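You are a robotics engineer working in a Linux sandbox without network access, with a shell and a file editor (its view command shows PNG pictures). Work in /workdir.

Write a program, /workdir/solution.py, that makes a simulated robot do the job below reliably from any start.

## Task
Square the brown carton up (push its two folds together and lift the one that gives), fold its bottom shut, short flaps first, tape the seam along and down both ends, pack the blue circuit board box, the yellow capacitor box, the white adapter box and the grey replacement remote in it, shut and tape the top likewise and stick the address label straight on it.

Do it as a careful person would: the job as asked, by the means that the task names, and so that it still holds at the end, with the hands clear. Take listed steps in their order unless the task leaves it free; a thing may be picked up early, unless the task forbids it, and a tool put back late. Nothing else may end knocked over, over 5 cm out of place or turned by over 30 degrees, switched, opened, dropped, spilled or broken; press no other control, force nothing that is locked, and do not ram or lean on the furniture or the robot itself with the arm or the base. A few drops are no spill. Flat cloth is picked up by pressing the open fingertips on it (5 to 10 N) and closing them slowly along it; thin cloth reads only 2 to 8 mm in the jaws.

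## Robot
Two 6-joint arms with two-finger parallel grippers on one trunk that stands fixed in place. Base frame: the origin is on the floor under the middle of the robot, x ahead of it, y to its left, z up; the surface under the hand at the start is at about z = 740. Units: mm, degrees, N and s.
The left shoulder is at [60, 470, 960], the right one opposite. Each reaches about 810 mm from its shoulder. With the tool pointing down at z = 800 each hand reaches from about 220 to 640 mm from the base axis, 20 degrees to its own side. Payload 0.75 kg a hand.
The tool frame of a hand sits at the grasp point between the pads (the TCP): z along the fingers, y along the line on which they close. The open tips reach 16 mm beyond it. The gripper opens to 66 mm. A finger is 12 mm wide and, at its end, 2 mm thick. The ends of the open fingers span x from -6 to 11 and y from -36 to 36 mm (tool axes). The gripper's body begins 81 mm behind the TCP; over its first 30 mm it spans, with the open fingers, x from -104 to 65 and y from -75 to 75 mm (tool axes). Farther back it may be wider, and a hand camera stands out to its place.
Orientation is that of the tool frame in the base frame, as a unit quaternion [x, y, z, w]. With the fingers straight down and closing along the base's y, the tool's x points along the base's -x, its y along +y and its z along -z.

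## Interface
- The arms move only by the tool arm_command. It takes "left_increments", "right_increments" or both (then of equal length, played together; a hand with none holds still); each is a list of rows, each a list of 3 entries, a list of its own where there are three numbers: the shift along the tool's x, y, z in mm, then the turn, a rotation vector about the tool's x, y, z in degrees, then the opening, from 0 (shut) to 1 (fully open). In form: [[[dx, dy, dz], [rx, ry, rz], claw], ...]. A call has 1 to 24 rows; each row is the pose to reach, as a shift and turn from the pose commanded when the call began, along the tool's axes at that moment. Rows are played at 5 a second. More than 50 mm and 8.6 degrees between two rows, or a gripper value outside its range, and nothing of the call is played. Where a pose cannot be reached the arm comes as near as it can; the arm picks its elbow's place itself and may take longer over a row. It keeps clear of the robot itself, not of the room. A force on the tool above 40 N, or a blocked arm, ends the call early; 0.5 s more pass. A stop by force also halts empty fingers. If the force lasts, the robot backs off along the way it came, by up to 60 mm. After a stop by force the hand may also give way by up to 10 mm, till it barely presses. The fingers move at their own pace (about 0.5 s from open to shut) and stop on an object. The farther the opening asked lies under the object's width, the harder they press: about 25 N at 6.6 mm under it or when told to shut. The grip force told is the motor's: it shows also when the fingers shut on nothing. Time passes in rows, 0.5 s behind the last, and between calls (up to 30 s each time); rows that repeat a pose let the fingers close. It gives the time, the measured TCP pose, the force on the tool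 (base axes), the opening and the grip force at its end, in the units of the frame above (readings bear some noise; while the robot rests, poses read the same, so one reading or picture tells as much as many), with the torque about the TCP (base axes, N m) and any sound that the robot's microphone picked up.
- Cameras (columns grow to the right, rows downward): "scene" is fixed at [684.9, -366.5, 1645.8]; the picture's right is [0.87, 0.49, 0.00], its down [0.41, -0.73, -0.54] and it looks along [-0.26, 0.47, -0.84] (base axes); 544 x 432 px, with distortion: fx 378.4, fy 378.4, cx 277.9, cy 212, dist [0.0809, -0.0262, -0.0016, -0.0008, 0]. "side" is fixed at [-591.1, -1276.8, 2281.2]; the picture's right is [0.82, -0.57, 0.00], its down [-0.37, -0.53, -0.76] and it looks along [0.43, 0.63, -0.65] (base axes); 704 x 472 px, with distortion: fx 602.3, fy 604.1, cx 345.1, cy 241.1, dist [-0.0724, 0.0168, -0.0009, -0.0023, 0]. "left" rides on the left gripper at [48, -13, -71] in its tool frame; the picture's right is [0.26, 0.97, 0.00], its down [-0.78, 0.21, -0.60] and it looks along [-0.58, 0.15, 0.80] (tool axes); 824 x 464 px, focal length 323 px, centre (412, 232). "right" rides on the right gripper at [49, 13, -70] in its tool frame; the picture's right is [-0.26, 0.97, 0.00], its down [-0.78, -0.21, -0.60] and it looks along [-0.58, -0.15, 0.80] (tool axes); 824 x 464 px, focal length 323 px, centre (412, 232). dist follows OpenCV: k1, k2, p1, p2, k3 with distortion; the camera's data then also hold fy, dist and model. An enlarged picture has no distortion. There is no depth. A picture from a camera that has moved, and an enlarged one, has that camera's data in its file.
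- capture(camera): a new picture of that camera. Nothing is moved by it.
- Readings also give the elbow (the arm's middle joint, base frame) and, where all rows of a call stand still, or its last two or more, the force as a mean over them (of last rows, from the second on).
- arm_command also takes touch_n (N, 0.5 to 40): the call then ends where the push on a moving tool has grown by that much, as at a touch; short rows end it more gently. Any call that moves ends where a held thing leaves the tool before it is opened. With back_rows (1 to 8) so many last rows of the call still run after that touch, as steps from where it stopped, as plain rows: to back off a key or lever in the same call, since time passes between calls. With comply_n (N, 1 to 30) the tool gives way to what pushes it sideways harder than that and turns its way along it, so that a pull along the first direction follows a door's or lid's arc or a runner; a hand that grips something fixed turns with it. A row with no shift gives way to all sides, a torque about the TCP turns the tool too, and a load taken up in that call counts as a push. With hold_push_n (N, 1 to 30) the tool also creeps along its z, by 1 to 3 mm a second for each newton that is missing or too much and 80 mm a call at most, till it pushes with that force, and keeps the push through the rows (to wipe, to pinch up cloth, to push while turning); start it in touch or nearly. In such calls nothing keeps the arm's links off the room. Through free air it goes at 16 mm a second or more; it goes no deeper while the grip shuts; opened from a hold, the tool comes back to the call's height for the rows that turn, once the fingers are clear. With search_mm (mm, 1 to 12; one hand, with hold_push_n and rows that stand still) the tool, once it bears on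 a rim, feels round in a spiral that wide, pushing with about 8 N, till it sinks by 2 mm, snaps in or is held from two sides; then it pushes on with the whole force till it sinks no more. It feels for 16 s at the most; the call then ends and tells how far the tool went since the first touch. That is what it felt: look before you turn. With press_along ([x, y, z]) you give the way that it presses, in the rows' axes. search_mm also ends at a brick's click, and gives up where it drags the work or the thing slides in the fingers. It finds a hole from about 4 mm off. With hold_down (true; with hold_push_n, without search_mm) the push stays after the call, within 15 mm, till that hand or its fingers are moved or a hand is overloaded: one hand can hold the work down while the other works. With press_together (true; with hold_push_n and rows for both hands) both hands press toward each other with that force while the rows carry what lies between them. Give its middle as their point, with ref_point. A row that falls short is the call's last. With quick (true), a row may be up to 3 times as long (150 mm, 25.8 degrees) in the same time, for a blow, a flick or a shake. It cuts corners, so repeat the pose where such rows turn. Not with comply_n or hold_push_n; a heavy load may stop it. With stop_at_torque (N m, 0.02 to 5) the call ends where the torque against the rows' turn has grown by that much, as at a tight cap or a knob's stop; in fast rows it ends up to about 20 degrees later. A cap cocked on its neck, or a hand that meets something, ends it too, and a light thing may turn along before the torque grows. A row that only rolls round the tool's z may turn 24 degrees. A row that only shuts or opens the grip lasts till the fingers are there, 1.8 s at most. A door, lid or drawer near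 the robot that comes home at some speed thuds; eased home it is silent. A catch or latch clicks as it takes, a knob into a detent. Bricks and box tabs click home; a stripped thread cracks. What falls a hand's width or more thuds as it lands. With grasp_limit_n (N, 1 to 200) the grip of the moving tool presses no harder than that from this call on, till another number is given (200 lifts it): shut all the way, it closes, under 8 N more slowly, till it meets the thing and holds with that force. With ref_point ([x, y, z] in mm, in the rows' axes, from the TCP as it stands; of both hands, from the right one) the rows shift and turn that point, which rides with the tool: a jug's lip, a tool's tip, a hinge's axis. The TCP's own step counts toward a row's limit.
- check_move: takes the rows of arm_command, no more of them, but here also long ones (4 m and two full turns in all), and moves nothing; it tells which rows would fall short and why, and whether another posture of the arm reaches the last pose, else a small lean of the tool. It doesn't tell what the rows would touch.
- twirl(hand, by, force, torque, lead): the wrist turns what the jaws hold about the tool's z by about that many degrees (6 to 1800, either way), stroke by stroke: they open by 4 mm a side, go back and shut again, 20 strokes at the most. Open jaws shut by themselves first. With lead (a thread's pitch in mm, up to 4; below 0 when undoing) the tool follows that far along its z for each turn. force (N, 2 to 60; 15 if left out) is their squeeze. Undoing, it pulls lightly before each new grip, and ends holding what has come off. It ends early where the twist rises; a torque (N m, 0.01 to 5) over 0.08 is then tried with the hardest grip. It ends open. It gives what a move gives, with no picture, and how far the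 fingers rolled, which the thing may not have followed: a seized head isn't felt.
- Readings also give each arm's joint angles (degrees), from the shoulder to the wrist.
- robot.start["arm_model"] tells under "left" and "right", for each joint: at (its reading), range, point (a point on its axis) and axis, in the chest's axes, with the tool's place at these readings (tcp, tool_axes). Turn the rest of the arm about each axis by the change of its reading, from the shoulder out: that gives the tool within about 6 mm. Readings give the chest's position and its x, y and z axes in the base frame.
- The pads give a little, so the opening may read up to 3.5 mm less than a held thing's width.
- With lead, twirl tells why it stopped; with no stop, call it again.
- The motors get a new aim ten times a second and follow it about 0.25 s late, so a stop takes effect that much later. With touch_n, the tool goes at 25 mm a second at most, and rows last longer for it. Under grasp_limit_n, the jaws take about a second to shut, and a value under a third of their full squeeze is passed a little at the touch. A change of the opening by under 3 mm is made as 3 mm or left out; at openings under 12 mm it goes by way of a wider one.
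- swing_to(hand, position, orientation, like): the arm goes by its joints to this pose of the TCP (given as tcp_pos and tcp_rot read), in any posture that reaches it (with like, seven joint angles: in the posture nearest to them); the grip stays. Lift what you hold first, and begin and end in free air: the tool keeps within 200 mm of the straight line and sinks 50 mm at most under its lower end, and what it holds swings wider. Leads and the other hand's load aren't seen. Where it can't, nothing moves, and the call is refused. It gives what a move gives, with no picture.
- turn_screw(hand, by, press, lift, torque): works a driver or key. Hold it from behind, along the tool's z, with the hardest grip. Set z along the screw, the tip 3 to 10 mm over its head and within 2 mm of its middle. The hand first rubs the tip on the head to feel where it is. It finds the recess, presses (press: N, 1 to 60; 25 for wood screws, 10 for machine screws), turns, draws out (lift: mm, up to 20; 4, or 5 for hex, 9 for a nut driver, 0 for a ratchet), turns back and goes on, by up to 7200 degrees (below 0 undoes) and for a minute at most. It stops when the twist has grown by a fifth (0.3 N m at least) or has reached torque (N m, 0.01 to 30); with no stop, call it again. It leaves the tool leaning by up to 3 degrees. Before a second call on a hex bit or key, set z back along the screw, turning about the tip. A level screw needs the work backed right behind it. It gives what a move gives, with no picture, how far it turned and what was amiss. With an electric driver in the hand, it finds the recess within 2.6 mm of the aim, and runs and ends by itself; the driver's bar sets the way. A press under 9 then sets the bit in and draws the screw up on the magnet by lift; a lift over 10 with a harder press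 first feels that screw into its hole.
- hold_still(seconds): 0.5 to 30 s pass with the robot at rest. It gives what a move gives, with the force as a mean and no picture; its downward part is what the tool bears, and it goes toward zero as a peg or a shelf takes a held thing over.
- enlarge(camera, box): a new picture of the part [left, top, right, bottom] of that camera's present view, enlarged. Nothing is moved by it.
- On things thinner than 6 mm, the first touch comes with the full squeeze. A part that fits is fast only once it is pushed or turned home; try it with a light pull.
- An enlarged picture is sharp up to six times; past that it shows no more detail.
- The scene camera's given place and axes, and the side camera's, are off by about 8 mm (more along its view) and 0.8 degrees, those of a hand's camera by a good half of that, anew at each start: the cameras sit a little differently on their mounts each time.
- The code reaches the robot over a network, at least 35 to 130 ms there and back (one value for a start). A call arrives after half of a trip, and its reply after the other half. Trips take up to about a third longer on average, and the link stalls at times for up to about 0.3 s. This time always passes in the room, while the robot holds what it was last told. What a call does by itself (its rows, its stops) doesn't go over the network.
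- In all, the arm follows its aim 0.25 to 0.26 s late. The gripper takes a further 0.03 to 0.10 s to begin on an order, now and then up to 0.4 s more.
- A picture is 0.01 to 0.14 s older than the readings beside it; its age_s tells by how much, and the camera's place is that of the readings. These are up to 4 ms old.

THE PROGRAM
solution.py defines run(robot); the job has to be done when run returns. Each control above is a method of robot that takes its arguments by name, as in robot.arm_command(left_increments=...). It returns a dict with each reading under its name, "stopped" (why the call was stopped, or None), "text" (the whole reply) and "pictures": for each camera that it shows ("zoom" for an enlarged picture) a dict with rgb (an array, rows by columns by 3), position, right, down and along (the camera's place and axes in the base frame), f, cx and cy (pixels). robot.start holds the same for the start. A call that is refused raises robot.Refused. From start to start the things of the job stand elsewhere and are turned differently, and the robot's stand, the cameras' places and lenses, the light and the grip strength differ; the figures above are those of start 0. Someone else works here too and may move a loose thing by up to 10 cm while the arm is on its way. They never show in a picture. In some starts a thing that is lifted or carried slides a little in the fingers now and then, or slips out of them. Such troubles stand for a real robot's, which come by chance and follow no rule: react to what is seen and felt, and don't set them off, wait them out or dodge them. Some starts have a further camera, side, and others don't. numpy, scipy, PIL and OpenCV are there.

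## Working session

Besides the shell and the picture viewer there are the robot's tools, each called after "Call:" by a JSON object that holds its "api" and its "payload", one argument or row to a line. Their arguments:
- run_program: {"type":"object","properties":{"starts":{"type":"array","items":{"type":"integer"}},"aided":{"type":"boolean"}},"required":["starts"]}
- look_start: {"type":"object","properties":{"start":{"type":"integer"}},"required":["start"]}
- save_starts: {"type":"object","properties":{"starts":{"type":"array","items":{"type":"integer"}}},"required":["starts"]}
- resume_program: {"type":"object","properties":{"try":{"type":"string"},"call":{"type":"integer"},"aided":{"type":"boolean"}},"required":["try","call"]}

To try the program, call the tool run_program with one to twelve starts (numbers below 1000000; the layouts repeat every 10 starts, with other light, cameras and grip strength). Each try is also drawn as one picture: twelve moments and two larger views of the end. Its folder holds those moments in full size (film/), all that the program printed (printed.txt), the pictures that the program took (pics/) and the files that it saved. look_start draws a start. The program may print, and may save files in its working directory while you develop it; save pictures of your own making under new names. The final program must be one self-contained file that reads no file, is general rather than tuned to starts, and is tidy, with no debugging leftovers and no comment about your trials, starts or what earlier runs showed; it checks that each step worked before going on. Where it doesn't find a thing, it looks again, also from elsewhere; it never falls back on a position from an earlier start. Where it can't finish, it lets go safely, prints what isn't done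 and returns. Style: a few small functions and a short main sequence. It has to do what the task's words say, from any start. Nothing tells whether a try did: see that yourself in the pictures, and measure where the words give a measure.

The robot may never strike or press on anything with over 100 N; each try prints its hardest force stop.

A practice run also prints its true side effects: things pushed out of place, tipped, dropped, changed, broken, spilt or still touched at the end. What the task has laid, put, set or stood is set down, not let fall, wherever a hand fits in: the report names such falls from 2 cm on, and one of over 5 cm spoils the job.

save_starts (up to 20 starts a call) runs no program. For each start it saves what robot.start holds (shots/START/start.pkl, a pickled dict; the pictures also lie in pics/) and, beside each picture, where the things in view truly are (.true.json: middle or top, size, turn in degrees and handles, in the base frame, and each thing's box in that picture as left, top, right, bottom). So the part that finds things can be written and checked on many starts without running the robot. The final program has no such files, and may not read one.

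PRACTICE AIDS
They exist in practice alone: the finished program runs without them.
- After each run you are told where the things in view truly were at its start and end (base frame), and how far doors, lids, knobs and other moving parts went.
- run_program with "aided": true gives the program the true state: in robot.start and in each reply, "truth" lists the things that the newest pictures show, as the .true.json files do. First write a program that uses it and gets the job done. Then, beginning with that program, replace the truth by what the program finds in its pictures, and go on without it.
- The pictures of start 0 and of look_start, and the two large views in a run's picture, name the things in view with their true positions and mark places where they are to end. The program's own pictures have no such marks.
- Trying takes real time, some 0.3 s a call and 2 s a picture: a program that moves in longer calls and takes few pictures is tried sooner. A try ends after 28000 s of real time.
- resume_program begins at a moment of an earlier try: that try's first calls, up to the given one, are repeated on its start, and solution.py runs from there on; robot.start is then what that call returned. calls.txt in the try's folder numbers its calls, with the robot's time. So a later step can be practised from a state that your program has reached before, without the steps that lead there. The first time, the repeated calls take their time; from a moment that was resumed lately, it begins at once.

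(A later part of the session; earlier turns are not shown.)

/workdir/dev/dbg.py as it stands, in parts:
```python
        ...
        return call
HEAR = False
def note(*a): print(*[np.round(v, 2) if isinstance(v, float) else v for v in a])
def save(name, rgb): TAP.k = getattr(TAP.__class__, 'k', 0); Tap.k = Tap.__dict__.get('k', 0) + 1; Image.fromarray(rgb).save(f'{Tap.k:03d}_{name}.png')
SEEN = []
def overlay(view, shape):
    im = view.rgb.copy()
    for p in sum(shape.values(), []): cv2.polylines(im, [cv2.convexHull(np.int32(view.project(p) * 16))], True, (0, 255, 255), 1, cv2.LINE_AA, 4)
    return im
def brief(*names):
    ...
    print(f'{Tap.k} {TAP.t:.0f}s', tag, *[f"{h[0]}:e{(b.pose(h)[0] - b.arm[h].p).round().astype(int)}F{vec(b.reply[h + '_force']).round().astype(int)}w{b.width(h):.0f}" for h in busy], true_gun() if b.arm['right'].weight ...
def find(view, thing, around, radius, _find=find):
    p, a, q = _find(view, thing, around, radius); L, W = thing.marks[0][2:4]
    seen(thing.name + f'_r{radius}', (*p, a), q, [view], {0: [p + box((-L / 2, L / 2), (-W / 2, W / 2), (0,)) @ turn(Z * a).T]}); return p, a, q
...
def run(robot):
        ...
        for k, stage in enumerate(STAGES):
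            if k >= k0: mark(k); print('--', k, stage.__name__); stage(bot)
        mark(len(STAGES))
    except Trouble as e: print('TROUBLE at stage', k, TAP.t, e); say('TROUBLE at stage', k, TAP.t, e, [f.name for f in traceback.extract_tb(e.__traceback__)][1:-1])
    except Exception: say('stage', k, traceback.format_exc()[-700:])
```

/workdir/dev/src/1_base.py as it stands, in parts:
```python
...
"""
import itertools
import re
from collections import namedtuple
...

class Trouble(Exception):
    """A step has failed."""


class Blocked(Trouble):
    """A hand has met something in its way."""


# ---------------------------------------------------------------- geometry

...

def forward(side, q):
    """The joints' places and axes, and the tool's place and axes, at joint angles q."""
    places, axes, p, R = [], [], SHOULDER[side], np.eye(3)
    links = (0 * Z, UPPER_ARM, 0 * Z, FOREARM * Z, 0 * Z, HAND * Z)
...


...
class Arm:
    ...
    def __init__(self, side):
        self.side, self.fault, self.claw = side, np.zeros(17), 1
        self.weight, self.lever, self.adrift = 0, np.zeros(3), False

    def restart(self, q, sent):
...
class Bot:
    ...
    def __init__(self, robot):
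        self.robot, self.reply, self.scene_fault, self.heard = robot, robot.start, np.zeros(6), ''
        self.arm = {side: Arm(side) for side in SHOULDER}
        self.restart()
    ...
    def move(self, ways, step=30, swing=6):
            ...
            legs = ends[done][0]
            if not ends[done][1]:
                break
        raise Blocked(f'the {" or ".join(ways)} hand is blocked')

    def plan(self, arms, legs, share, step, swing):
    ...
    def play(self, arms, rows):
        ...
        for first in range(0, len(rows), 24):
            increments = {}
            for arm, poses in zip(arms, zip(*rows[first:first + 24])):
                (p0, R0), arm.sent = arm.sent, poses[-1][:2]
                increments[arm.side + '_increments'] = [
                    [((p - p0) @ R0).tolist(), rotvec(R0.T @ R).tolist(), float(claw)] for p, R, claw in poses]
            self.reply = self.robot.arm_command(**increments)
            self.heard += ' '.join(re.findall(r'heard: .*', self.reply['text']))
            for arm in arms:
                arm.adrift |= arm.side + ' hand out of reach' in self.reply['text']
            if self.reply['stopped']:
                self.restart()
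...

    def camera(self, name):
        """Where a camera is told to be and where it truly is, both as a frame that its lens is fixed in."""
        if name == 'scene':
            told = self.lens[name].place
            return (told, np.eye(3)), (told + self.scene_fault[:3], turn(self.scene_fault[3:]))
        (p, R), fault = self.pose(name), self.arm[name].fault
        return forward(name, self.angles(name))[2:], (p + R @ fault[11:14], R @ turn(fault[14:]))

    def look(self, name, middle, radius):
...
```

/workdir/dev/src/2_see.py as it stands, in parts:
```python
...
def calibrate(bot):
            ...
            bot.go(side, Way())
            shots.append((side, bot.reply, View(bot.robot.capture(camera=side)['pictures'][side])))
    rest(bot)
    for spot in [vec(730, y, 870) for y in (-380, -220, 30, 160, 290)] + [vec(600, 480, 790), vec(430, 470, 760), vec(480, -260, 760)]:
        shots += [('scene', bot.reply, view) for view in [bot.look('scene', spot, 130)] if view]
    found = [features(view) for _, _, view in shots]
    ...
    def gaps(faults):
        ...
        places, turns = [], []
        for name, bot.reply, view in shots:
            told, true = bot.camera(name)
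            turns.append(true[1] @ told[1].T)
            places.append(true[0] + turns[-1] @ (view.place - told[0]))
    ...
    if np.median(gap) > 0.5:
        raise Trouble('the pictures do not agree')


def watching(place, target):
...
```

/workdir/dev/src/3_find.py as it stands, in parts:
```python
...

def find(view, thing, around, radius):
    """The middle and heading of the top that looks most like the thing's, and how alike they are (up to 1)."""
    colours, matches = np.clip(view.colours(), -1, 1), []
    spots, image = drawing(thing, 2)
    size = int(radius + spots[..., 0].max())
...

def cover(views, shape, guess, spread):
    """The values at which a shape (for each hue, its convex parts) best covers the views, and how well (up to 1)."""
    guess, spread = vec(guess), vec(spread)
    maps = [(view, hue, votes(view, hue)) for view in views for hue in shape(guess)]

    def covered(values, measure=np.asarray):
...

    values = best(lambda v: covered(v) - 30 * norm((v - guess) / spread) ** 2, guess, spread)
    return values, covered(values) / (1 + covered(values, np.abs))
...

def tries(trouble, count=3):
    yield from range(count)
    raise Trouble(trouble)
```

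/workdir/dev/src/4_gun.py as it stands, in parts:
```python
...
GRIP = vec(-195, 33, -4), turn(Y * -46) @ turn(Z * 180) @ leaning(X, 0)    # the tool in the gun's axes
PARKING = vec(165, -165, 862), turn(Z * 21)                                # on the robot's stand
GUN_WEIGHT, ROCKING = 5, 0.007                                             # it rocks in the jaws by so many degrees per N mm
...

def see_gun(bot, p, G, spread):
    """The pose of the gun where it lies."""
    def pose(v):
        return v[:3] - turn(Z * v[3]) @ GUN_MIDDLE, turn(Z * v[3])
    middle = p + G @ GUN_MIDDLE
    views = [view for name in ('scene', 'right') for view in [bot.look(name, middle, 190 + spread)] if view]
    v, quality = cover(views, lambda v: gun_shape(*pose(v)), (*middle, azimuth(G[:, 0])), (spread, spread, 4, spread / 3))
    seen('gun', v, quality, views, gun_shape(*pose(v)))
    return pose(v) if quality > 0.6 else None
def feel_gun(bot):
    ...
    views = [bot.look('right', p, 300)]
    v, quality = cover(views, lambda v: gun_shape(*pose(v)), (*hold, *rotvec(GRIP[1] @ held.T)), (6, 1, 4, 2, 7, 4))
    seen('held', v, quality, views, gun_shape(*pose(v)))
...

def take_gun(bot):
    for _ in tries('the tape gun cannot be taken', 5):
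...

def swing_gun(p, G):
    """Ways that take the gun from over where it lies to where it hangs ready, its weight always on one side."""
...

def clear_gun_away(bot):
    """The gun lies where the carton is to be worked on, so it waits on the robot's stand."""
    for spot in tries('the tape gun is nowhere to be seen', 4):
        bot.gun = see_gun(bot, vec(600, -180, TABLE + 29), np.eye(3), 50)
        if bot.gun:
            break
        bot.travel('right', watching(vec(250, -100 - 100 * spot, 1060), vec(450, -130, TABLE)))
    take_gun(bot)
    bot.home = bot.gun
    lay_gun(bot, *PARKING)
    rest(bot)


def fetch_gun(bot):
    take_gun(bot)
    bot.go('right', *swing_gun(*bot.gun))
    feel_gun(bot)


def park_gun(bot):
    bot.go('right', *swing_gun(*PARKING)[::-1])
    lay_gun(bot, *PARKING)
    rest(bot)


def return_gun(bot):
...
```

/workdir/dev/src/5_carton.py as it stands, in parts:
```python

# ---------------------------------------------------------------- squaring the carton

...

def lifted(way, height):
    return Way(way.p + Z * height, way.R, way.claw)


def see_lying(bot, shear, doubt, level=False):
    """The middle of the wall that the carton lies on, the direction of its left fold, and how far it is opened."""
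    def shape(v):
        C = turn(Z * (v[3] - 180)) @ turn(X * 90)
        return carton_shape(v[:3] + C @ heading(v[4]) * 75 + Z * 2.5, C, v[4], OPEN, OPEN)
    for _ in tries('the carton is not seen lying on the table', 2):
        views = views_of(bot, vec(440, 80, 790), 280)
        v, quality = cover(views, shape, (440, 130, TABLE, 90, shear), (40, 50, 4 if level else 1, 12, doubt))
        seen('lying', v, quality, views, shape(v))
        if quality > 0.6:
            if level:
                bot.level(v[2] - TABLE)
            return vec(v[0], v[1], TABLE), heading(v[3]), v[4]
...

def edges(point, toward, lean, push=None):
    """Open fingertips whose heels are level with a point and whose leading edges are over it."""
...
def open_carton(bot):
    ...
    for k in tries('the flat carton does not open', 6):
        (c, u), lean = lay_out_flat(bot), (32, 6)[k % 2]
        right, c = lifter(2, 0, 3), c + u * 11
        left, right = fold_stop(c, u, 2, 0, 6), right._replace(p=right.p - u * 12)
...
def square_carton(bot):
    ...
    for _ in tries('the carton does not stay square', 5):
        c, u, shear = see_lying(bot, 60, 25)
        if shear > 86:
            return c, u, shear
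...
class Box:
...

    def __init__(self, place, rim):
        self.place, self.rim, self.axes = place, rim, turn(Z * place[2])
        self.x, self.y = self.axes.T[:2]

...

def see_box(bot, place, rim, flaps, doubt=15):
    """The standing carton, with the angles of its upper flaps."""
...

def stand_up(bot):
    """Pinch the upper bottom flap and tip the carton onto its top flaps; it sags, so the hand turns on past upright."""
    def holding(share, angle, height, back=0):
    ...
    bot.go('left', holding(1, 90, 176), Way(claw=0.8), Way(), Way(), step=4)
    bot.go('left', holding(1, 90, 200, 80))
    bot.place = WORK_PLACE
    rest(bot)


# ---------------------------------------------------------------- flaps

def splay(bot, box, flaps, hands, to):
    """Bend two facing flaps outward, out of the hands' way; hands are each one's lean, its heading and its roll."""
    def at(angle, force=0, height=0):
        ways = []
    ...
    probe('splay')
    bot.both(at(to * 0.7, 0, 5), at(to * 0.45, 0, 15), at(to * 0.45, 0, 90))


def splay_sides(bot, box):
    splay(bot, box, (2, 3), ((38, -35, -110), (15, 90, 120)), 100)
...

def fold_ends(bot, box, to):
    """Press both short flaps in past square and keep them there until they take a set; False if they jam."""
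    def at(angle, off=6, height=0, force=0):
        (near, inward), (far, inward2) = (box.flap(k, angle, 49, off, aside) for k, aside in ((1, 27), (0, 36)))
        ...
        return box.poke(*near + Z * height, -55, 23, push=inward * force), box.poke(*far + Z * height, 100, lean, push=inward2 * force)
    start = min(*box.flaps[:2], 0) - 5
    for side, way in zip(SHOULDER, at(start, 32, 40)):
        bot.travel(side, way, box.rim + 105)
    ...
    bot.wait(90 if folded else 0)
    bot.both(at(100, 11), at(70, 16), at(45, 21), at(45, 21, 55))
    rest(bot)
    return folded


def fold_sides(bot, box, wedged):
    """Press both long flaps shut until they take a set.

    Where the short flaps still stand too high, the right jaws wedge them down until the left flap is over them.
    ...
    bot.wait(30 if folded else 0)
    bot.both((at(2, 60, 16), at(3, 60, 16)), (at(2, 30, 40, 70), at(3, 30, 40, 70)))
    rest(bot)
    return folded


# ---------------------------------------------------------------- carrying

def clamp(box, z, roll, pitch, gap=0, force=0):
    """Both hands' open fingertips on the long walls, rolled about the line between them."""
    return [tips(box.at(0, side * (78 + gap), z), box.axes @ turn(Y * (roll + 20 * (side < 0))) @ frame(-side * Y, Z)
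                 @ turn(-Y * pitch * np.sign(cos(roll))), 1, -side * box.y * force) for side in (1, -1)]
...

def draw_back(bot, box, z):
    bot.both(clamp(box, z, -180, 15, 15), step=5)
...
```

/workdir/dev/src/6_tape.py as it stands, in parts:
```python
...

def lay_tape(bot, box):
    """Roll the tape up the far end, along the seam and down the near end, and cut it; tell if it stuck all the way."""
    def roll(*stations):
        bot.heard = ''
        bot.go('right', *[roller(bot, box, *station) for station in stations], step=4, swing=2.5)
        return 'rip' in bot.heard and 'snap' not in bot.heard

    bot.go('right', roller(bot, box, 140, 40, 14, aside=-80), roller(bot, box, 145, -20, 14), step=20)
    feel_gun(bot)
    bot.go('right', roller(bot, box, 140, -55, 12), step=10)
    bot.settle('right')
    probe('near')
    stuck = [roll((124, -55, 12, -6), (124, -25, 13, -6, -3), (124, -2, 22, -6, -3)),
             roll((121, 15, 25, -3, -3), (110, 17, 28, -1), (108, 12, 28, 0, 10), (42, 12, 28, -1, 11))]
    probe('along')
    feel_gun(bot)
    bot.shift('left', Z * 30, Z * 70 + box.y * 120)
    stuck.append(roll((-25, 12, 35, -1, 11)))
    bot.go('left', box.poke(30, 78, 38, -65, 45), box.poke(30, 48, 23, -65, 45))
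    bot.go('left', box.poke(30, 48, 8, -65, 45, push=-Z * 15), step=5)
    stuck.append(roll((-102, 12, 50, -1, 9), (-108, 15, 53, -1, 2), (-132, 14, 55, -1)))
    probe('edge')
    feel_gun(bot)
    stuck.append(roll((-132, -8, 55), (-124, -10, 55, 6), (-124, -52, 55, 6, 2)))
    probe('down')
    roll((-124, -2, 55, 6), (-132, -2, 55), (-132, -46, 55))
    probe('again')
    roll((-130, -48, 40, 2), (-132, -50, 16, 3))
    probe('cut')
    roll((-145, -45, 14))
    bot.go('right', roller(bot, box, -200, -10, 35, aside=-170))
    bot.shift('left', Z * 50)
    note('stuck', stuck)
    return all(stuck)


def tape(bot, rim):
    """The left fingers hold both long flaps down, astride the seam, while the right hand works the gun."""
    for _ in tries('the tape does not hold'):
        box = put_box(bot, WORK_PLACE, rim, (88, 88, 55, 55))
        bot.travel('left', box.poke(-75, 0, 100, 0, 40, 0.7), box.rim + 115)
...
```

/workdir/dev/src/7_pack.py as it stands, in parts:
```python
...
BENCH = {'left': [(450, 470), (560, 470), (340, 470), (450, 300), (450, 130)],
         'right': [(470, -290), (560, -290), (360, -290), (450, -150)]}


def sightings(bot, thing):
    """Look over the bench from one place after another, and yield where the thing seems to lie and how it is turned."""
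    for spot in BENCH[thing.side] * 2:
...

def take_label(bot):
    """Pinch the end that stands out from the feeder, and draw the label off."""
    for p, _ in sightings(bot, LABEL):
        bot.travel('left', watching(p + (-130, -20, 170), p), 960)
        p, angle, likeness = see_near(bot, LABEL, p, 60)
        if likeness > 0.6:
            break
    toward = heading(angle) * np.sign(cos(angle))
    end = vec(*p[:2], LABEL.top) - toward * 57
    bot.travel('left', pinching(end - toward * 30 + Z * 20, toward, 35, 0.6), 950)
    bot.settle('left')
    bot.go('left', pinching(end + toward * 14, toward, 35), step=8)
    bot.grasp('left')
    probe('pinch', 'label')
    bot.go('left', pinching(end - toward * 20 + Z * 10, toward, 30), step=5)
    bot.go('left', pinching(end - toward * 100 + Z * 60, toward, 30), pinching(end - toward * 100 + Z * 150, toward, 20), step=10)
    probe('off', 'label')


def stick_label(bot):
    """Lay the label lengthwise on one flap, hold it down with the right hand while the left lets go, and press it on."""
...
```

```bash
cd /workdir/dev && cp -r src src_067 && python3 - <<'E'
def edit(p, *pairs):
    s = open(p).read()
    for a, b in pairs:
        assert s.count(a) == 1, (p, a, s.count(a))
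        s = s.replace(a, b)
    open(p, 'w').write(s)

edit('src/1_base.py',
('''class Trouble(Exception):
    """A step has failed."""


class Blocked(Trouble):
    """A hand has met something in its way."""
''', '''class Trouble(Exception):
    """A step has failed."""


def tries(trouble, count=3):
    """Count the tries of a loop that is left on success."""
    yield from range(count)
    raise Trouble(trouble)
'''),
('''

def forward(side, q):''', '''

def lifted(way, height):
    return Way(way.p + Z * height, way.R, way.claw)


def backed(way, distance):
    return Way(way.p - way.R[:, 2] * distance, way.R, way.claw)


def tips(point, R, claw=None, push=None):
    """The way that has the fingers' very ends at a point."""
    return Way(point - R[:, 2] * TIP, R, claw, push)


def forward(side, q):'''),
('''        self.weight, self.lever, self.adrift = 0, np.zeros(3), False
''', '''        self.weight, self.lever = 0, np.zeros(3)    # of a held tool, and from the hand to where that tool works
        self.source = None                          # the way at which a held thing was picked up
        self.adrift = False                         # a row has fallen short, so the robot's aim is not known
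'''),
('''        self.robot, self.reply, self.scene_fault, self.heard = robot, robot.start, np.zeros(6), ''
''', '''        self.robot, self.reply, self.scene_fault = robot, robot.start, np.zeros(6)
        self.gun = self.grip = self.gun_home = None    # where the tape gun lies, how it is held, where it belongs
        self.place, self.rim = WORK_PLACE, ON_LEGS     # where the standing carton was left
        self.feeder = None                             # the middle and axes of the label on its feeder
'''),
('''            if not ends[done][1]:
                break
        raise Blocked(f'the {" or ".join(ways)} hand is blocked')
''', '''            if not ends[done][1] or 'force' not in self.reply['stopped']:
                break
        raise Trouble(self.reply['stopped'].split(';')[0])
'''),
('''            increments = {}
            for arm, poses in zip(arms, zip(*rows[first:first + 24])):
                (p0, R0), arm.sent = arm.sent, poses[-1][:2]
                increments[arm.side + '_increments'] = [
                    [((p - p0) @ R0).tolist(), rotvec(R0.T @ R).tolist(), float(claw)] for p, R, claw in poses]
            self.reply = self.robot.arm_command(**increments)
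            self.heard += ' '.join(re.findall(r'heard: .*', self.reply['text']))
            for arm in arms:
                arm.adrift |= arm.side + ' hand out of reach' in self.reply['text']
''', '''            increments, batch = {}, rows[first:first + 24]
            for arm, poses in zip(arms, zip(*batch)):
                p0, R0 = arm.sent
                increments[arm.side + '_increments'] = [
                    [((p - p0) @ R0).tolist(), rotvec(R0.T @ R).tolist(), float(claw)] for p, R, claw in poses]
            self.reply = self.robot.arm_command(**increments)
            for arm, pose in zip(arms, batch[-1]):
                arm.sent = pose[:2]
                arm.adrift |= arm.side + ' hand out of reach' in self.reply['text']
'''),
('''    def camera(self, name):
        """Where a camera is told to be and where it truly is, both as a frame that its lens is fixed in."""
''', '''    def camera(self, name, q=None):
        """Where a camera is told to be and where it truly is, both as a frame that its lens is fixed in."""
'''),
('''        (p, R), fault = self.pose(name), self.arm[name].fault
        return forward(name, self.angles(name))[2:], (p + R @ fault[11:14], R @ turn(fault[14:]))
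''', '''        q, fault = self.angles(name) if q is None else q, self.arm[name].fault
        p, R = true_pose(name, q, fault)
        return forward(name, q)[2:], (p + R @ fault[11:14], R @ turn(fault[14:]))
'''))

edit('src/2_see.py',
("shots.append((side, bot.reply, View(", "shots.append((side, bot.angles(side), View("),
("shots += [('scene', bot.reply, view)", "shots += [('scene', None, view)"),
('''        for name, bot.reply, view in shots:
            told, true = bot.camera(name)
''', '''        for name, q, view in shots:
            told, true = bot.camera(name, q)
'''),
('''        raise Trouble('the pictures do not agree')
''', '''        raise Trouble('the pictures do not agree')
    bot.level(see_lying(bot, 2, 0.5, 4)[3] - TABLE)
'''))

edit('src/3_find.py',
('''def find(view, thing, around, radius):
    """The middle and heading of the top that looks most like the thing's, and how alike they are (up to 1)."""
    colours, matches = np.clip(view.colours(), -1, 1), []
''', '''def find(view, thing, around, radius, ignore=None):
    """The middle and heading of the top that looks most like the thing's, and how alike they are (up to 1)."""
    colours, matches = np.clip(view.colours(), -1, 1), []
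    if ignore is not None and view.depth(ignore).min() > 10:
        cv2.fillConvexPoly(colours, cv2.convexHull(np.int32(view.project(ignore))), (0, 0, 0))
'''),
('''def cover(views, shape, guess, spread):
    """The values at which a shape (for each hue, its convex parts) best covers the views, and how well (up to 1)."""
    guess, spread = vec(guess), vec(spread)
    maps = [(view, hue, votes(view, hue)) for view in views for hue in shape(guess)]
''', '''def cover(views, shape, guesses, spread):
    """The values at which a shape (for each hue, its convex parts) best covers the views, and how well (up to 1)."""
    guesses, spread = vec(guesses), vec(spread)
    maps = [(view, hue, votes(view, hue)) for view in views for hue in shape(guesses[0])]
'''),
('''    values = best(lambda v: covered(v)''', '''    guess = max(guesses, key=covered)
    values = best(lambda v: covered(v)'''),
('''

def tries(trouble, count=3):
    yield from range(count)
    raise Trouble(trouble)
''', ''))

edit('src/4_gun.py',
("vec(165, -165, 862)", "vec(168, -176, 862)"),
('''def see_gun(bot, p, G, spread):
    """The pose of the gun where it lies."""
    def pose(v):
        return v[:3] - turn(Z * v[3]) @ GUN_MIDDLE, turn(Z * v[3])
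    middle = p + G @ GUN_MIDDLE
    views = [view for name in ('scene', 'right') for view in [bot.look(name, middle, 190 + spread)] if view]
    v, quality = cover(views, lambda v: gun_shape(*pose(v)), (*middle, azimuth(G[:, 0])), (spread, spread, 4, spread / 3))
''', '''def see_gun(bot, middle, radius):
    """The pose of the gun where it lies, on the bench or on the stand; None if it is not seen about there."""
    def pose(v):
        return v[:3] - turn(Z * v[3]) @ GUN_MIDDLE, turn(Z * v[3])
    views = [view for name in ('scene', 'right') for view in [bot.look(name, middle, 190 + radius)] if view]
    steps = range(-radius, radius + 1, 30)
    guesses = [(x, y, GUN_MIDDLE[2] + (PARKING[0][2] if x < 190 else TABLE + 29), angle)
               for x, y in middle[:2] + box(steps, steps) for angle in range(0, 360, 20)]
    v, quality = cover(views, lambda v: gun_shape(*pose(v)), guesses, (20, 20, 4, 10))
'''),
("(*hold, *rotvec(GRIP[1] @ held.T)), (6,", "[(*hold, *rotvec(GRIP[1] @ held.T))], (6,"),
)
s = open('src/4_gun.py').read()
a, b = s.index('def take_gun'), s.index('def swing_gun')
s = s[:a] + '''def seek_gun(bot):
    for spot in [vec(460, -150, 800), vec(400, -280, 800), vec(400, 50, 800), vec(100, -200, 890)]:
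        found = see_gun(bot, spot, 150)
        if not found:
            bot.travel('right', watching(vec(spot[0] / 3 + 130, spot[1] - 150, 1060), spot))
            found = see_gun(bot, spot, 150)
        if found:
            return found
    raise Trouble('the tape gun is nowhere to be seen')


def take_gun(bot):
    """Look again from just above the gun, then take it by the handle and lift it."""
    for _ in tries('the tape gun cannot be taken', 5):
        p, G = bot.gun or seek_gun(bot)
        bot.travel('right', lifted(gun_way(GRIP, p, G), 140)._replace(claw=1), 1000)
        bot.gun = see_gun(bot, p + G @ GUN_MIDDLE, 60)
        if not bot.gun or norm(bot.gun[0] - p) > 30:
            continue
        way = gun_way(GRIP, *bot.gun)
        bot.go('right', lifted(way, 45)._replace(claw=0.8))
        bot.settle('right')
        bot.go('right', way, step=12)
        if 17 < bot.grasp('right') < 27:
            break
        bot.go('right', Way(claw=0.8), Way(), lifted(way, 60))
    bot.grip, bot.arm['right'].weight = (GRIP[0], turn(Y * -8) @ GRIP[1]), GUN_WEIGHT
    bot.gun_home = bot.gun_home or bot.gun
    bot.shift('right', Z * 30, step=8)
    probe('lift', 'gun')
    bot.shift('right', Z * 130, step=20)


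def lay_gun(bot, p, G):
    """Set the gun down; its drooping nose lands first and turns it back in the jaws."""
    arm = bot.arm['right']
    bot.go('right', gun_way(GRIP, p + Z * 110, G), step=25)
    feel_gun(bot)
    grip = bot.grip[0], GRIP[1]
    bot.go('right', gun_way(grip, p + Z * 70, G), step=15)
    bot.settle('right')
    arm.weight, arm.lever = 0, 0 * Z
    bot.go('right', gun_way(grip, p - Z * 2, G, -Z * 2), step=6)
    probe('laid', 'gun')
    bot.grasp('right', 0.8)
    bot.grip = None
    bot.shift('right', Z * 140, step=20)
    bot.gun = see_gun(bot, p + G @ GUN_MIDDLE, 30)
    rest(bot)
    if not bot.gun:
        raise Trouble('the tape gun does not lie where it was put')


''' + s[b:s.index('def clear_gun_away')] + '''def clear_gun_away(bot):
    """The gun lies where the carton is to be worked on, so it waits on the robot's stand."""
    take_gun(bot)
    lay_gun(bot, *PARKING)


def fetch_gun(bot):
    take_gun(bot)
    bot.go('right', *swing_gun(*bot.gun))
    feel_gun(bot)


def park_gun(bot):
    """Swing the gun back from where it hangs ready, or from wherever on that way it is, and lay it on the stand."""
    ways = swing_gun(*PARKING)
    nearest = np.argmin([norm(rotvec(way.R.T @ bot.arm['right'].R)) for way in ways])
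    bot.go('right', *ways[nearest::-1] if bot.arm['right'].p[2] > 960 else [Way()])
    lay_gun(bot, *PARKING)


def return_gun(bot):
    put_box(bot, LABEL_PLACE, SHUT)
    take_gun(bot)
    lay_gun(bot, *bot.gun_home)
'''
open('src/4_gun.py', 'w').write(s)
E
grep -n "def tips" -A8 src/5_carton.py
```

```text
11:def tips(point, R, claw=None, push=None):
12-    return Way(point - R[:, 2] * TIP, R, claw, push)
13-
14-
15-def lifted(way, height):
16-    return Way(way.p + Z * height, way.R, way.claw)
17-
18-
19-def see_lying(bot, shear, doubt, level=False):
```

```bash
cd /workdir/dev && cat > ed.py <<'E'
def edit(p, *pairs):
    p = '/workdir/dev/' + p; s = open(p).read()
    for a, b in pairs:
        assert s.count(a) == 1, (p, a, s.count(a))
        s = s.replace(a, b)
    open(p, 'w').write(s)
def between(p, a, b, new):
    p = '/workdir/dev/' + p; s = open(p).read(); i = s.index(a); j = s.index(b, i) if b else len(s)
    open(p, 'w').write(s[:i] + new + s[j:])
E
python3 - <<'E'
from ed import *
edit('src/4_gun.py', ("*ways[nearest::-1] if bot.arm['right'].p[2] > 960 else [Way()])", "*ways[nearest::-1])"))
P = 'src/5_carton.py'
between(P, 'def tips', 'def edges', '''def see_lying(bot, shear, doubt, height_doubt=1):
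    """The middle of the wall that the carton lies on, the direction of its left fold, its opening and its seen height."""
    def shape(v):
        C = turn(Z * (v[3] - 180)) @ turn(X * 90)
        return carton_shape(v[:3] + C @ heading(v[4]) * 75 + Z * 2.5, C, v[4], OPEN, OPEN)
    for _ in tries('the carton is not seen lying on the table', 2):
        views = views_of(bot, vec(440, 80, 790), 280)
        v, quality = cover(views, shape, [(440, 130, TABLE, 90, shear)], (40, 50, height_doubt, 12, doubt))
        seen('lying', v, quality, views, shape(v))
        if quality > 0.6:
            return vec(v[0], v[1], TABLE), heading(v[3]), v[4], v[2]
        rest(bot)


def lay_out_flat(bot):
    """Slide the flat carton under the left fingertips to where both its folds are free."""
    for _ in tries('the flat carton does not slide', 4):
        c, u = see_lying(bot, 2, 0.5)[:2]
        if norm(c[:2] - FLAT_PLACE) < 22:
            return c, u
        first, last = (tips(vec(*point, TABLE + 12), leaning(-u, 10), 1, -Z * 9) for point in (c[:2], FLAT_PLACE))
        bot.travel('left', lifted(first, 20))
        bot.settle('left')
        bot.go('left', first, step=6)
        bot.go('left', last, step=15)
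        bot.go('left', lifted(last, 5), lifted(last, 60))
        rest(bot)


''')
edit(P, ('''        (c, u), lean = lay_out_flat(bot), (32, 6)[k % 2]
''', '''        if see_lying(bot, 15, 20)[2] > 15:
            return
        (c, u), lean = lay_out_flat(bot), (32, 6)[k % 2]
'''),
('''        rest(bot)
        if see_lying(bot, 25, 20)[2] > 15:
            return
''', '''        rest(bot)
'''),
("        c, u, shear = see_lying(bot, 60, 25)\n", "        c, u, shear, _ = see_lying(bot, 60, 25)\n"))
between(P, 'def see_box', 'def stand_up', '''def fit_box(bot, flaps):
    """The standing carton about where it was left, with the angles of its upper flaps and the quality of the fit."""
    def shape(v):
        return carton_shape(vec(v[0], v[1], bot.rim - HEIGHT / 2), turn(Z * v[2]), v[3], v[4:], OPEN if bot.rim == ON_LEGS else SHUT)
    views = views_of(bot, vec(*bot.place[:2], bot.rim - 30), 240)
    v, quality = cover(views, shape, [(*bot.place, 90, *flaps)], (30, 30, 10, 3, 15, 15, 15, 15))
    seen('box', v, quality, views, shape(v))
    return Box(v[:3], bot.rim, v[4:], quality)


def see_box(bot, flaps):
    for _ in tries('the carton is not seen standing', 2):
        rest(bot)
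        box = fit_box(bot, flaps)
        if box.quality > 0.6:
            bot.place = box.place
            return box


''')
edit(P, ('''    def __init__(self, place, rim):
        self.place, self.rim, self.axes = place, rim, turn(Z * place[2])
''', '''    def __init__(self, place, rim, flaps=None, quality=None):
        self.place, self.rim, self.flaps, self.quality = place, rim, flaps, quality
        self.axes = turn(Z * place[2])
'''),
('''def stand_up(bot):
    """Pinch''', '''def tip_up(bot):
    """Pinch'''),
('''    bot.go('left', holding(1, 90, 200, 80))
    bot.place = WORK_PLACE
    rest(bot)
''', '''    bot.go('left', holding(1, 90, 200, 80))
    rest(bot)


def stand_up(bot):
    for _ in tries('the carton does not stand', 4):
        if fit_box(bot, OPEN).quality > 0.87:
            return
        tip_up(bot)
'''),
('''    bot.both(at(to * 0.7, 0, 5), at(to * 0.45, 0, 15), at(to * 0.45, 0, 90))
''', '''    bot.both(at(to * 0.7, 0, 5), at(to * 0.45, 0, 15), at(to * 0.45, 0, 90))
'''))
between(P, 'def splay_sides', 'def fold_ends', '''def open_top(bot):
    box = put_box(bot, PACK_PLACE, (0, 0, -15, -15))
    for _ in tries('the top flaps do not stay open', 5):
        if max(box.flaps[2:]) > -25:
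            splay(bot, box, (2, 3), ((38, -35, -110), (15, 90, 120)), 100)
        elif max(box.flaps[:2]) > -12:
            splay(bot, box, (1, 0), ((15, -55, 180), (33, 65, -135)), 70)
        else:
            return
        box = see_box(bot, (-15, -15, -40, -40))


''')
edit(P, ('''def fold_ends(bot, box, to):
    """Press both short flaps in past square and keep them there until they take a set; False if they jam."""
''', '''def fold_ends(bot):
    """Press both short flaps in past square, as far as there is room, and keep them there until they take a set."""
'''),
('''    start = min(*box.flaps[:2], 0) - 5
''', '''    flaps, to = (OPEN, 145) if bot.rim == ON_LEGS else (SPLAYED, 120)
    box = put_box(bot, WORK_PLACE, flaps)
    start = min(*box.flaps[:2], 0) - 5
'''),
('''    bot.both(at(100, 11), at(70, 16), at(45, 21), at(45, 21, 55))
    rest(bot)
    return folded
''', '''    bot.both(at(100, 11), at(70, 16), at(45, 21), at(45, 21, 55))
    if not folded:
        raise Trouble('a short flap has jammed')
'''),
('def fold_sides(bot, box, wedged):\n    """Press both long flaps shut until they take a set.\n', 'def press_sides(bot, box, wedged):\n    """Press both long flaps shut until they take a set; False if they jam.\n'),
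('''    bot.both((at(2, 60, 16), at(3, 60, 16)), (at(2, 30, 40, 70), at(3, 30, 40, 70)))
    rest(bot)
    return folded
''', '''    bot.both((at(2, 60, 16), at(3, 60, 16)), (at(2, 30, 40, 70), at(3, 30, 40, 70)))
    return folded


def fold_sides(bot):
    for k in tries('a long flap has jammed', 2):
        box = put_box(bot, WORK_PLACE, (88, 88, 0, 0) if bot.rim == ON_LEGS else (70, 70, -40, -40))
        if press_sides(bot, box, k > 0 or bot.rim == UPRIGHT):
            return
'''))
between(P, 'def draw_back', None, '''def draw_back(bot, box):
    bot.both(clamp(box, -42, -180, 15, 15), step=5)
    bot.both(clamp(box, -22, -180, 15, 80))


def turn_over(bot):
    if bot.rim == UPRIGHT:
        return
    box = put_box(bot, WORK_PLACE, SHUT)
    close_in(bot, box, -61, 0)
    bot.both(clamp(box, 4, 0, 15, 0, 12), step=10)
    bot.both(*[clamp(Box(box.place + (PACK_PLACE - box.place) * k, box.rim), 4, -180 * k, 15 * abs(1 - 2 * k), 0, 12)
               for k in np.linspace(0, 1, 13)])
    probe('over')
    box, bot.place, bot.rim = Box(PACK_PLACE, UPRIGHT), PACK_PLACE, UPRIGHT
    bot.both(clamp(box, -20, -180, 15, 0, 12), step=15)
    bot.both(clamp(box, -42, -180, 15, 0, 12), step=4)
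    draw_back(bot, box)


def put_box(bot, place, flaps):
    """The carton as it is seen to stand, after carrying it to its place if it was off."""
    for _ in tries('the carton cannot be carried to its place', 4):
        box = see_box(bot, flaps)
        if norm(box.place[:2] - place[:2]) < 18 and abs(box.place[2] - place[2]) < 6:
            return box
        close_in(bot, box, -42, -180)
        goal, z, bot.place = Box(place, bot.rim), -32 if bot.rim == ON_LEGS else -42, place
        bot.both(*[clamp(*at, -180, 15, 0, 12) for at in ((box, z), (goal, z), (goal, -42))], step=8, swing=3)
        draw_back(bot, goal)
''')

between('src/6_tape.py', 'def lay_tape', None, '''def lay_tape(bot, box):
    """Roll the tape up the far end, along the seam and down the near end, and cut it."""
    def roll(*stations):
        bot.go('right', *[roller(bot, box, *station) for station in stations], step=4, swing=2.5)

    bot.go('right', roller(bot, box, 140, 40, 14, aside=-80), roller(bot, box, 145, -20, 14), step=20)
    feel_gun(bot)
    bot.go('right', roller(bot, box, 140, -52, 12), step=10)
    bot.settle('right')
    probe('near')
    roll((124, -52, 12), (124, -52, 12, -6), (124, -25, 13, -6, -3), (124, -2, 22, -6, -3))
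    probe('far')
    roll((121, 15, 25, -3, -3), (110, 17, 28, -1), (108, 12, 28, 0, 10), (42, 12, 28, -1, 11))
    probe('along')
    feel_gun(bot)
    bot.shift('left', Z * 30, Z * 70 + box.y * 120)
    roll((-25, 12, 35, -1, 11))
    bot.go('left', box.poke(30, 78, 38, -65, 45), box.poke(30, 48, 23, -65, 45))
    bot.go('left', box.poke(30, 48, 8, -65, 45, push=-Z * 15), step=5)
    roll((-102, 12, 50, -1, 9), (-108, 15, 53, -1, 2), (-135, 14, 55))
    feel_gun(bot)
    roll((-135, -16, 55))
    bot.settle('right')
    probe('edge')
    roll((-123, -17, 55))
    probe('touch')
    roll((-123, -18, 55, 6))
    probe('press')
    roll((-123, -46, 55, 6))
    probe('down')
    roll((-130, -48, 40, 3), (-134, -50, 16, 3))
    probe('cut')
    roll((-148, -45, 14))
    bot.go('right', roller(bot, box, -200, -10, 35, aside=-170))
    bot.shift('left', Z * 50)


def shows_tape(view, box, start, direction, length):
    """Whether the face of the carton is redder in its middle than at both sides, nearly all along a stretch."""
    red = view.sample(view.colours(), grid(start - box.y * 60, box.y, direction * 2, 121, length // 2))[..., 1]
    note('tape', np.percentile(red[:, 48:73].mean(1) - np.c_[red[:, :18], red[:, -18:]].mean(1), (0, 15, 50, 100)) * 100)
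    seen('tape', (0,), 0, [view], {0: [grid(start - box.y * 60, box.y * 120, direction * length, 2, 2).reshape(-1, 3)]})
    return np.mean(red[:, 48:73].mean(1) - np.c_[red[:, :18], red[:, -18:]].mean(1) > 0.025) > 0.85


def is_taped(bot):
    """Look at the seam from above, and at each end from beside it."""
    box = see_box(bot, SHUT)
    found = [shows_tape(bot.look('scene', box.at(0, 0, 0), 140), box, box.at(-100, 0, 4), box.x, 200)]
    for side, end in zip(SHOULDER, (-1, 1)):
        wall = box.at(112 * end, 0, -14)
        bot.travel(side, watching(box.at(180 * end, -90 * end, 45), wall))
        found.append(shows_tape(bot.look(side, wall, 90), box, wall, -Z, 20))
    rest(bot)
    return all(found)


def tape(bot):
    """The left fingers hold both long flaps down, astride the seam, while the right hand works the gun."""
    box = put_box(bot, WORK_PLACE, (88, 88, 55, 55))
    bot.travel('left', box.poke(-75, 0, 100, 0, 40, 0.7), box.rim + 115)
    bot.settle('left')
    bot.go('left', box.poke(-75, 0, 60, 0, 40, 0.7), box.poke(-75, 0, 13, 0, 40, 0.7, -Z * 20), step=6)
    probe('straddle')
    fetch_gun(bot)
    lay_tape(bot, box)
    park_gun(bot)
    if not is_taped(bot):
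        raise Trouble('the tape is not seen all along the seam and down both ends')
''')

between('src/7_pack.py', 'def sightings', '# ------', '''def see_thing(bot, thing, p, radius):
    """Look for a thing about a place; the label's print is not to be taken for that of a box."""
    view, label = bot.look(thing.side, p, 80 + radius), None
    if thing in (BLUE_BOX, YELLOW_BOX, WHITE_BOX) or len(thing.marks) == 1:
        label = bot.feeder[0] + box((-62, 62), (-43, 43), [0]) @ bot.feeder[1].T
    return find(view, thing, p, radius, label) if view else (p, 0, 0)


def sightings(bot, *things):
    """Look over the bench from one place after another, and yield what seems to lie where, and how it is turned."""
    side = things[0].side
    for kinds, spot in itertools.product((things[:1], things), BENCH[side]):
        bot.travel(side, watching(vec(spot[0] - 130, spot[1] * 0.9, 1030), vec(*spot, things[0].top)))
        for thing in kinds:
            p, angle, likeness = see_thing(bot, thing, vec(*spot, thing.top), 200)
            if likeness > 0.4:
                yield thing, p, angle
    raise Trouble(f'the {things[0].name} is nowhere to be had')


def tumbled(thing):
    """A thing as it may lie after a fall: on its back or on its side, with no print on top."""
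    length, width, colour = thing.marks[0][2:]
    return thing._replace(marks=thing.marks[:1]), thing._replace(top=TABLE + width, marks=[(0, 0, length, thing.top - TABLE, colour)])


def see_feeder(bot):
    for _, p, _ in sightings(bot, LABEL):
        bot.travel('left', watching(p + (-130, -20, 170), p), 960)
        p, angle, likeness = see_thing(bot, LABEL, p, 60)
        if likeness > 0.6:
            bot.feeder = vec(*p[:2], LABEL.top), frame(Z, heading(angle) * np.sign(cos(angle)))
            return bot.feeder


def bite(thing):
    return min(15, thing.top - TABLE - 6)


def clearance(bot, way):
    """How far the open fingers stay from the label and its feeder, and the hand's body from the wall at the bench's end."""
    fingers, body = (way.p + part @ way.R.T for part in (FINGERS, BODY))
    spots = (fingers - bot.feeder[0]) @ bot.feeder[1][:, :2]
    gaps = [(abs(spots - middle) - half).max(1).min() for middle, half in (((0, 0), (57, 38)), ((26, 0), (59, 60)))]
    return min(*gaps, WALL - body[:, 1].max())


def grasping(bot, thing, p, angle):
    """The jaws across a thing, leaning no more than it takes to keep clear; the hand's bulk is away from the wall."""
    along = heading(angle) * -np.sign(cos(angle + 60 * (thing.side == 'left')))
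    ways = [tips(vec(p[0], p[1], thing.top - bite(thing)), frame(-Z, along) @ turn(X * lean), 1) for lean in (0, -6, 6, -12, 12, -18, 18)]
    return max(ways, key=lambda way: min(clearance(bot, way), 6))


def holds(bot, thing):
    return abs(bot.width(thing.side) - thing.marks[0][3] + 1) < 5


def pick(bot, wanted):
    """Come down on a thing in stages, looking anew at each, and lift it; returns it as it lay."""
    side = wanted.side
    for thing, p, angle in sightings(bot, wanted, *tumbled(wanted)):
        for height in (150, 70, 70, 70):
            way = backed(grasping(bot, thing, p, angle), height)
            bot.travel(side, Way(way.p + way.R[:, 0] * (20 + height / 8), way.R, 1), 850)
            before, (p, angle, likeness) = p, see_thing(bot, thing, vec(*p[:2], thing.top), 110)
            if likeness < 0.5:
                break
            if height < 100 and norm(p[:2] - before[:2]) < 12:
                way = grasping(bot, thing, p, angle)
                bot.travel(side, backed(way, 70), 0)
                bot.settle(side)
                bot.go(side, way, step=10)
                bot.grasp(side)
                probe('grasp', thing.name[:4])
                taken = holds(bot, thing)
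                bot.arm[side].source = way if taken else None
                bot.grasp(side, 0 if taken else 1)
                bot.go(side, backed(way, 80)._replace(claw=None), step=12)
                if taken:
                    return thing
                break


def set_down(bot, side, way, above):
    """Lower what is held until it stands or is at the way, let go and back off; tells how far it stopped above."""
    for height in (*range(above, 0, -15), -2):
        bot.go(side, lifted(way, height)._replace(claw=0), step=5)
        if bot.pose(side)[0][2] > way.p[2] + height + 7:
            break
    probe('down', 'box', 'remote')
    short = bot.pose(side)[0][2] - way.p[2]
    bot.grasp(side, min(1, (bot.width(side) + 8) / JAWS))
    bot.arm[side].source = None
    bot.shift(side, -way.R[:, 2] * 20, -way.R[:, 2] * 20 + Z * 50, step=12)
    return short


def pack(bot, thing, x, floor, lean):
    """Set a thing down in the carton, crosswise from the left hand or lengthwise from the right.

    The hand leans by the given turn, so that its outer finger clears the wall.
    """
    box = put_box(bot, PACK_PLACE, SPLAYED)
    thing = pick(bot, thing)
    side, tilt = thing.side, norm(lean)
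    R = box.axes @ turn(lean) @ frame(-Z, Y if side == 'left' else -X)
    hand, axes = bot.pose(side)
    p, _, likeness = see_thing(bot, thing, hand + axes[:, 2] * (TIP - bite(thing)), 25)
    slid = np.clip((p - hand) @ axes[:, 0], -20, 20) * (likeness > 0.55)
    height = floor + (thing.top - TABLE - bite(thing)) * cos(tilt) + thing.marks[0][3] / 2 * sin(tilt)
    way = tips(box.at(x, -10 * (side == 'right'), height + TABLE - UPRIGHT) - R[:, 0] * slid, R)
    bot.travel(side, lifted(way, 116 - floor), 960)
    bot.settle(side)
    if not holds(bot, thing):
        raise Trouble(f'the {thing.name} has left the hand')
    short = set_down(bot, side, way, 105 - floor)
    note('short', short)
    rest(bot)


''')
edit('src/7_pack.py', ('''         'right': [(470, -290), (560, -290), (360, -290), (450, -150)]}
''', '''         'right': [(470, -290), (560, -290), (360, -290), (450, -150)]}
WALL = 615
FINGERS = box((-12, 0, 14), (-58, 58), [-40])    # their outer faces, where they pass the feeder's top
BODY = vec((-104, 0, -97), (65, 0, -76), (0, -75, -90), (0, 75, -90))
'''))
between('src/7_pack.py', '    for p, _ in sightings(bot, LABEL):', "    bot.travel('left', pinching(end - toward * 30", '''    p, axes = see_feeder(bot)
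    toward = axes[:, 0]
    end = p - toward * 57
''')
edit('src/7_pack.py', ("put_box(bot, LABEL_PLACE, UPRIGHT, SHUT)", "put_box(bot, LABEL_PLACE, SHUT)"), ("see_near(bot, STUCK_LABEL", "see_thing(bot, STUCK_LABEL"))
open('/workdir/dev/src/8_main.py', 'w').write('''

# ---------------------------------------------------------------- the job

STEPS = [
    ('calibrate arms and cameras', calibrate),
    ('clear the tape gun away', clear_gun_away),
    ('open the carton', open_carton),
    ('square the carton', square_carton),
    ('stand it bottom up', stand_up),
    ('fold the short bottom flaps', fold_ends),
    ('fold the long bottom flaps', fold_sides),
    ('tape the bottom', tape),
    ('turn the carton over', turn_over),
    ('spread the top flaps', open_top),
    ('find the label feeder', see_feeder),
    ('pack the blue box', pack, BLUE_BOX, 0, 8, 0 * Y),
    ('pack the yellow box', pack, YELLOW_BOX, 69, 8, -20 * Y),
    ('pack the white box', pack, WHITE_BOX, -69, 8, 20 * Y),
    ('pack the remote', pack, REMOTE, 0, 41, 8 * X),
    ('fold the short top flaps', fold_ends),
    ('fold the long top flaps', fold_sides),
    ('tape the top', tape),
    ('put the tape gun back', return_gun),
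    ('stick the label on', stick_label)]


def withdraw(bot):
    """After a mishap, put back what is still held and get both hands clear."""
    for side, arm in reversed(bot.arm.items()):
        arm.restart(bot.angles(side), arm.sent)
        held = bot.width(side) > 12
        if side == 'right' and bot.grip and held:
            bot.shift(side, Z * 80, step=15)
            park_gun(bot)
        elif arm.source and held:
            bot.travel(side, backed(arm.source, 80)._replace(claw=0))
            set_down(bot, side, arm.source, 30)
        else:
            if side == 'right' and bot.grip:
                bot.gun = bot.grip = None
            arm.source, arm.weight, arm.lever = None, 0, 0 * Z
            bot.grasp(side, max(arm.claw, 0.3))
            bot.shift(side, Z * 10 - arm.R[:, 2] * 30, step=10)
    rest(bot)


def attempt(bot, step, *details):
    """Do a step, starting it afresh after each mishap; tells whether it is done."""
    for _ in range(4):
        try:
            step(bot, *details)
            return True
        except (Trouble, bot.robot.Refused) as trouble:
            print(f'{step.__name__}: {trouble}')
        for _ in range(3):
            with contextlib.suppress(Trouble, bot.robot.Refused):
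                withdraw(bot)
                break
    return False


def run(robot):
    bot = Bot(robot)
    for n, (_, *step) in enumerate(STEPS):
        if not attempt(bot, *step):
            print('Not done:', ', '.join(words for words, *_ in STEPS[n:]))
            return
    print('The carton is packed, taped and labelled.')
''')
edit('src/1_base.py', ('import itertools\n', 'import contextlib\nimport itertools\n'))
E
cat > x2.py <<'E'
STAGES = [s[1:] for s in STEPS]
E
python3 - <<'E'
from ed import *
edit('dbg.py', ("if k >= k0: mark(k); print('--', k, stage.__name__); stage(bot)", """if k >= k0:
                mark(k); print('--', k, stage[0].__name__)
                if not attempt(bot, *stage): raise Trouble('given up')"""),
("def find(view, thing, around, radius, _find=find):\n    p, a, q = _find(view, thing, around, radius);", "def find(view, thing, around, radius, ignore=None, _find=find):\n    p, a, q = _find(view, thing, around, radius, ignore);"),
("HEAR = False", """HEAR = False
def withdraw(bot, _w=withdraw):
    print('WITHDRAW', TAP.t, [f.name for f in traceback.extract_tb(LAST[0])][1:] if LAST else ''); probe('mishap', 'box', 'remote', 'gun', 'label')
    try: _w(bot)
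    except Exception as e: print('WITHDRAW FAILED', repr(e)); raise
LAST = []
def _init(self, msg): Exception.__init__(self, msg); print('RAISE', msg, [f.name for f in traceback.extract_stack()[:-1] if f.name not in ('run', 'attempt', 'trace_move', '<module>')][-5:])
Trouble.__init__ = _init"""))
E
cat > fakes.py <<'E'
FAKE_WIDTH = {'left': 3, 'right': 22}
def fake():
    G = globals(); lying = [(452, 243, 97, 2), (452, 243, 97, 2), (440, 130, 75, 2), (440, 130, 75, 33), (440, 130, 108, 33), (440, 35, 90, 90)]; fits = [0.5]; splays = [(0, 0, 0, 0), (0, 0, -40, -40), SPLAYED]
    def calibrate(bot): rest(bot)
    def see_lying(bot, *a, **k): v = lying.pop(0) if len(lying) > 1 else lying[0]; return vec(v[0], v[1], TABLE), heading(v[2]), v[3], TABLE
    def see_gun(bot, middle, s):
        t = TAP.truth['red tape gun']; R = turn(Z * t['yaw'])
        return PARKING if middle[0] < 190 else (vec(t['centre']) - R @ (GUN_MIDDLE * (1, 1, 0)), R)
    def feel_gun(bot): bot.grip = GRIP[0], turn(Y * -17) @ GRIP[1]; bot.arm['right'].lever = -GRIP[0] @ bot.grip[1]
    def fit_box(bot, flaps): return Box(bot.place, bot.rim, vec(splays.pop(0) if flaps[1] == -15 or flaps[2] == -15 else flaps), fits.pop() if fits else .95)
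    def find(view, thing, around, radius, ignore=None):
        t = [t for n, t in TAP.truth.items() if thing.name.split()[0] in n and 'feeder' not in n][0]; FAKE_WIDTH[thing.side] = thing.marks[0][3]
        if radius < 30 or thing is STUCK_LABEL: return around, 0, .9
        return vec(*t['centre'][:2], thing.top), t['yaw'] + 90 * (thing is LABEL), .9
    def take(bot, f=take_gun): FAKE_WIDTH['right'] = 22; f(bot)
    def shows_tape(view, *a): assert view; return True
    G.update(find=find, take_gun=take, shows_tape=shows_tape)
    G.update(see_lying=see_lying, see_gun=see_gun, feel_gun=feel_gun, fit_box=fit_box); STAGES[0] = (calibrate,)
    if 'fake2' in G: fake2()
E
./mk2.py x2.py && for i in 0 2 6 9; do ./dry2.py $i; done
```

```text
left stick_label:1309 take_label:1295 p=[503. 448. 950.] reach 301 low 940 q=[   7.   -1.  132. -117.   11.   35.]
 dry done 471 calls 1157 s
left stick_label:1309 take_label:1295 p=[579. 535. 950.] reach 378 low 940 q=[-12.  12. 114.  91.  12. 171.]
 dry done 473 calls 1179 s
 dry done 475 calls 1179 s
left stick_label:1309 take_label:1295 p=[572. 475. 950.] reach 364 low 940 q=[ -1.  10. 118. 163.   2. 107.]
left stick_label:1309 take_label:1297 p=[591. 475. 836.] reach 367 low 826 q=[ -1.  28. 117. 178.  20.  91.]
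left take_label:1298 grasp:261 p=[616. 475. 824.] reach 393 low 814 q=[ -1.  33. 111. 178.  18.  91.]
left stick_label:1309 take_label:1300 p=[581. 475. 833.] reach 349 low 813 q=[ -1.  29. 121. 179.  30.  91.]
left stick_label:1309 take_label:1301 p=[573. 475. 838.] reach 341 low 818 q=[ -1.  27. 123. 179.  30.  91.]
left attempt:1389 stick_label:1311 p=[500. 475. 970.] reach 264 low 931 q=[ -1.  -2. 140. 178.  28.  92.]
 dry done 473 calls 1177 s
```

```bash
cd /workdir/dev && python3 - <<'E'
from ed import *
between('src/7_pack.py', 'def take_label', "        bot.travel('left', ways[0], 960)", '''def take_label(bot):
    """Pinch the end that stands out from the feeder and draw the label off; tells how far the hand is turned against it.

    The hand never points straight away from its shoulder, for there its wrist cannot follow.
    """
    p, axes = see_feeder(bot)
    along, end = axes[:, 0], p - axes[:, 0] * 57
    off = azimuth(along) - azimuth(end - SHOULDER['left'])
    askew = np.copysign(max(0, 12 - abs(off)), off)
    toward = heading(azimuth(along) + askew)
    bot.travel('left', pinching(end - along * 30 + Z * 20, toward, 35, 0.6), 880)
    bot.settle('left')
    bot.go('left', pinching(end + along * 14, toward, 35), step=8)
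    bot.grasp('left')
    probe('pinch', 'label')
    bot.go('left', pinching(end - along * 20 + Z * 10, toward, 30), step=5)
    bot.go('left', pinching(end - along * 100 + Z * 60, toward, 30), pinching(end - along * 100 + Z * 150, toward, 20), step=10)
    probe('off', 'label')
    return askew


def stick_label(bot):
    """Lay the label lengthwise on one flap, hold it down with the right hand while the left lets go, and press it on."""
    for _ in tries('the label does not get onto the carton'):
        box = put_box(bot, LABEL_PLACE, SHUT)
        toward = heading(box.place[2] + take_label(bot))
        ways = [pinching(box.at(-38, LABEL_ASIDE, 6 + z), toward, pitch) for z, pitch in ((110, 20), (50, 17), (30, 20), (15, 25), (6, 30))]
''')
E
./mk2.py x2.py && for i in 0 1 2 3 4 5 6 7 8 9; do ./dry2.py $i; done
```

```text
 dry done 471 calls 1157 s
 dry done 472 calls 1172 s
 dry done 475 calls 1183 s
 dry done 470 calls 1155 s
 dry done 471 calls 1160 s
right calibrate:1524 rest:458 p=[278.  20. 988.] reach 586 low 1064 q=[66. 41. 41.  0. 99. 66.]
 dry done 474 calls 1176 s
 dry done 475 calls 1181 s
 dry done 470 calls 1154 s
 dry done 472 calls 1172 s
 dry done 473 calls 1175 s
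```

```bash
cd /workdir/dev && echo "HEAR = True" >> x2.py && ./mk2.py x2.py
```

```text
(no output)
```

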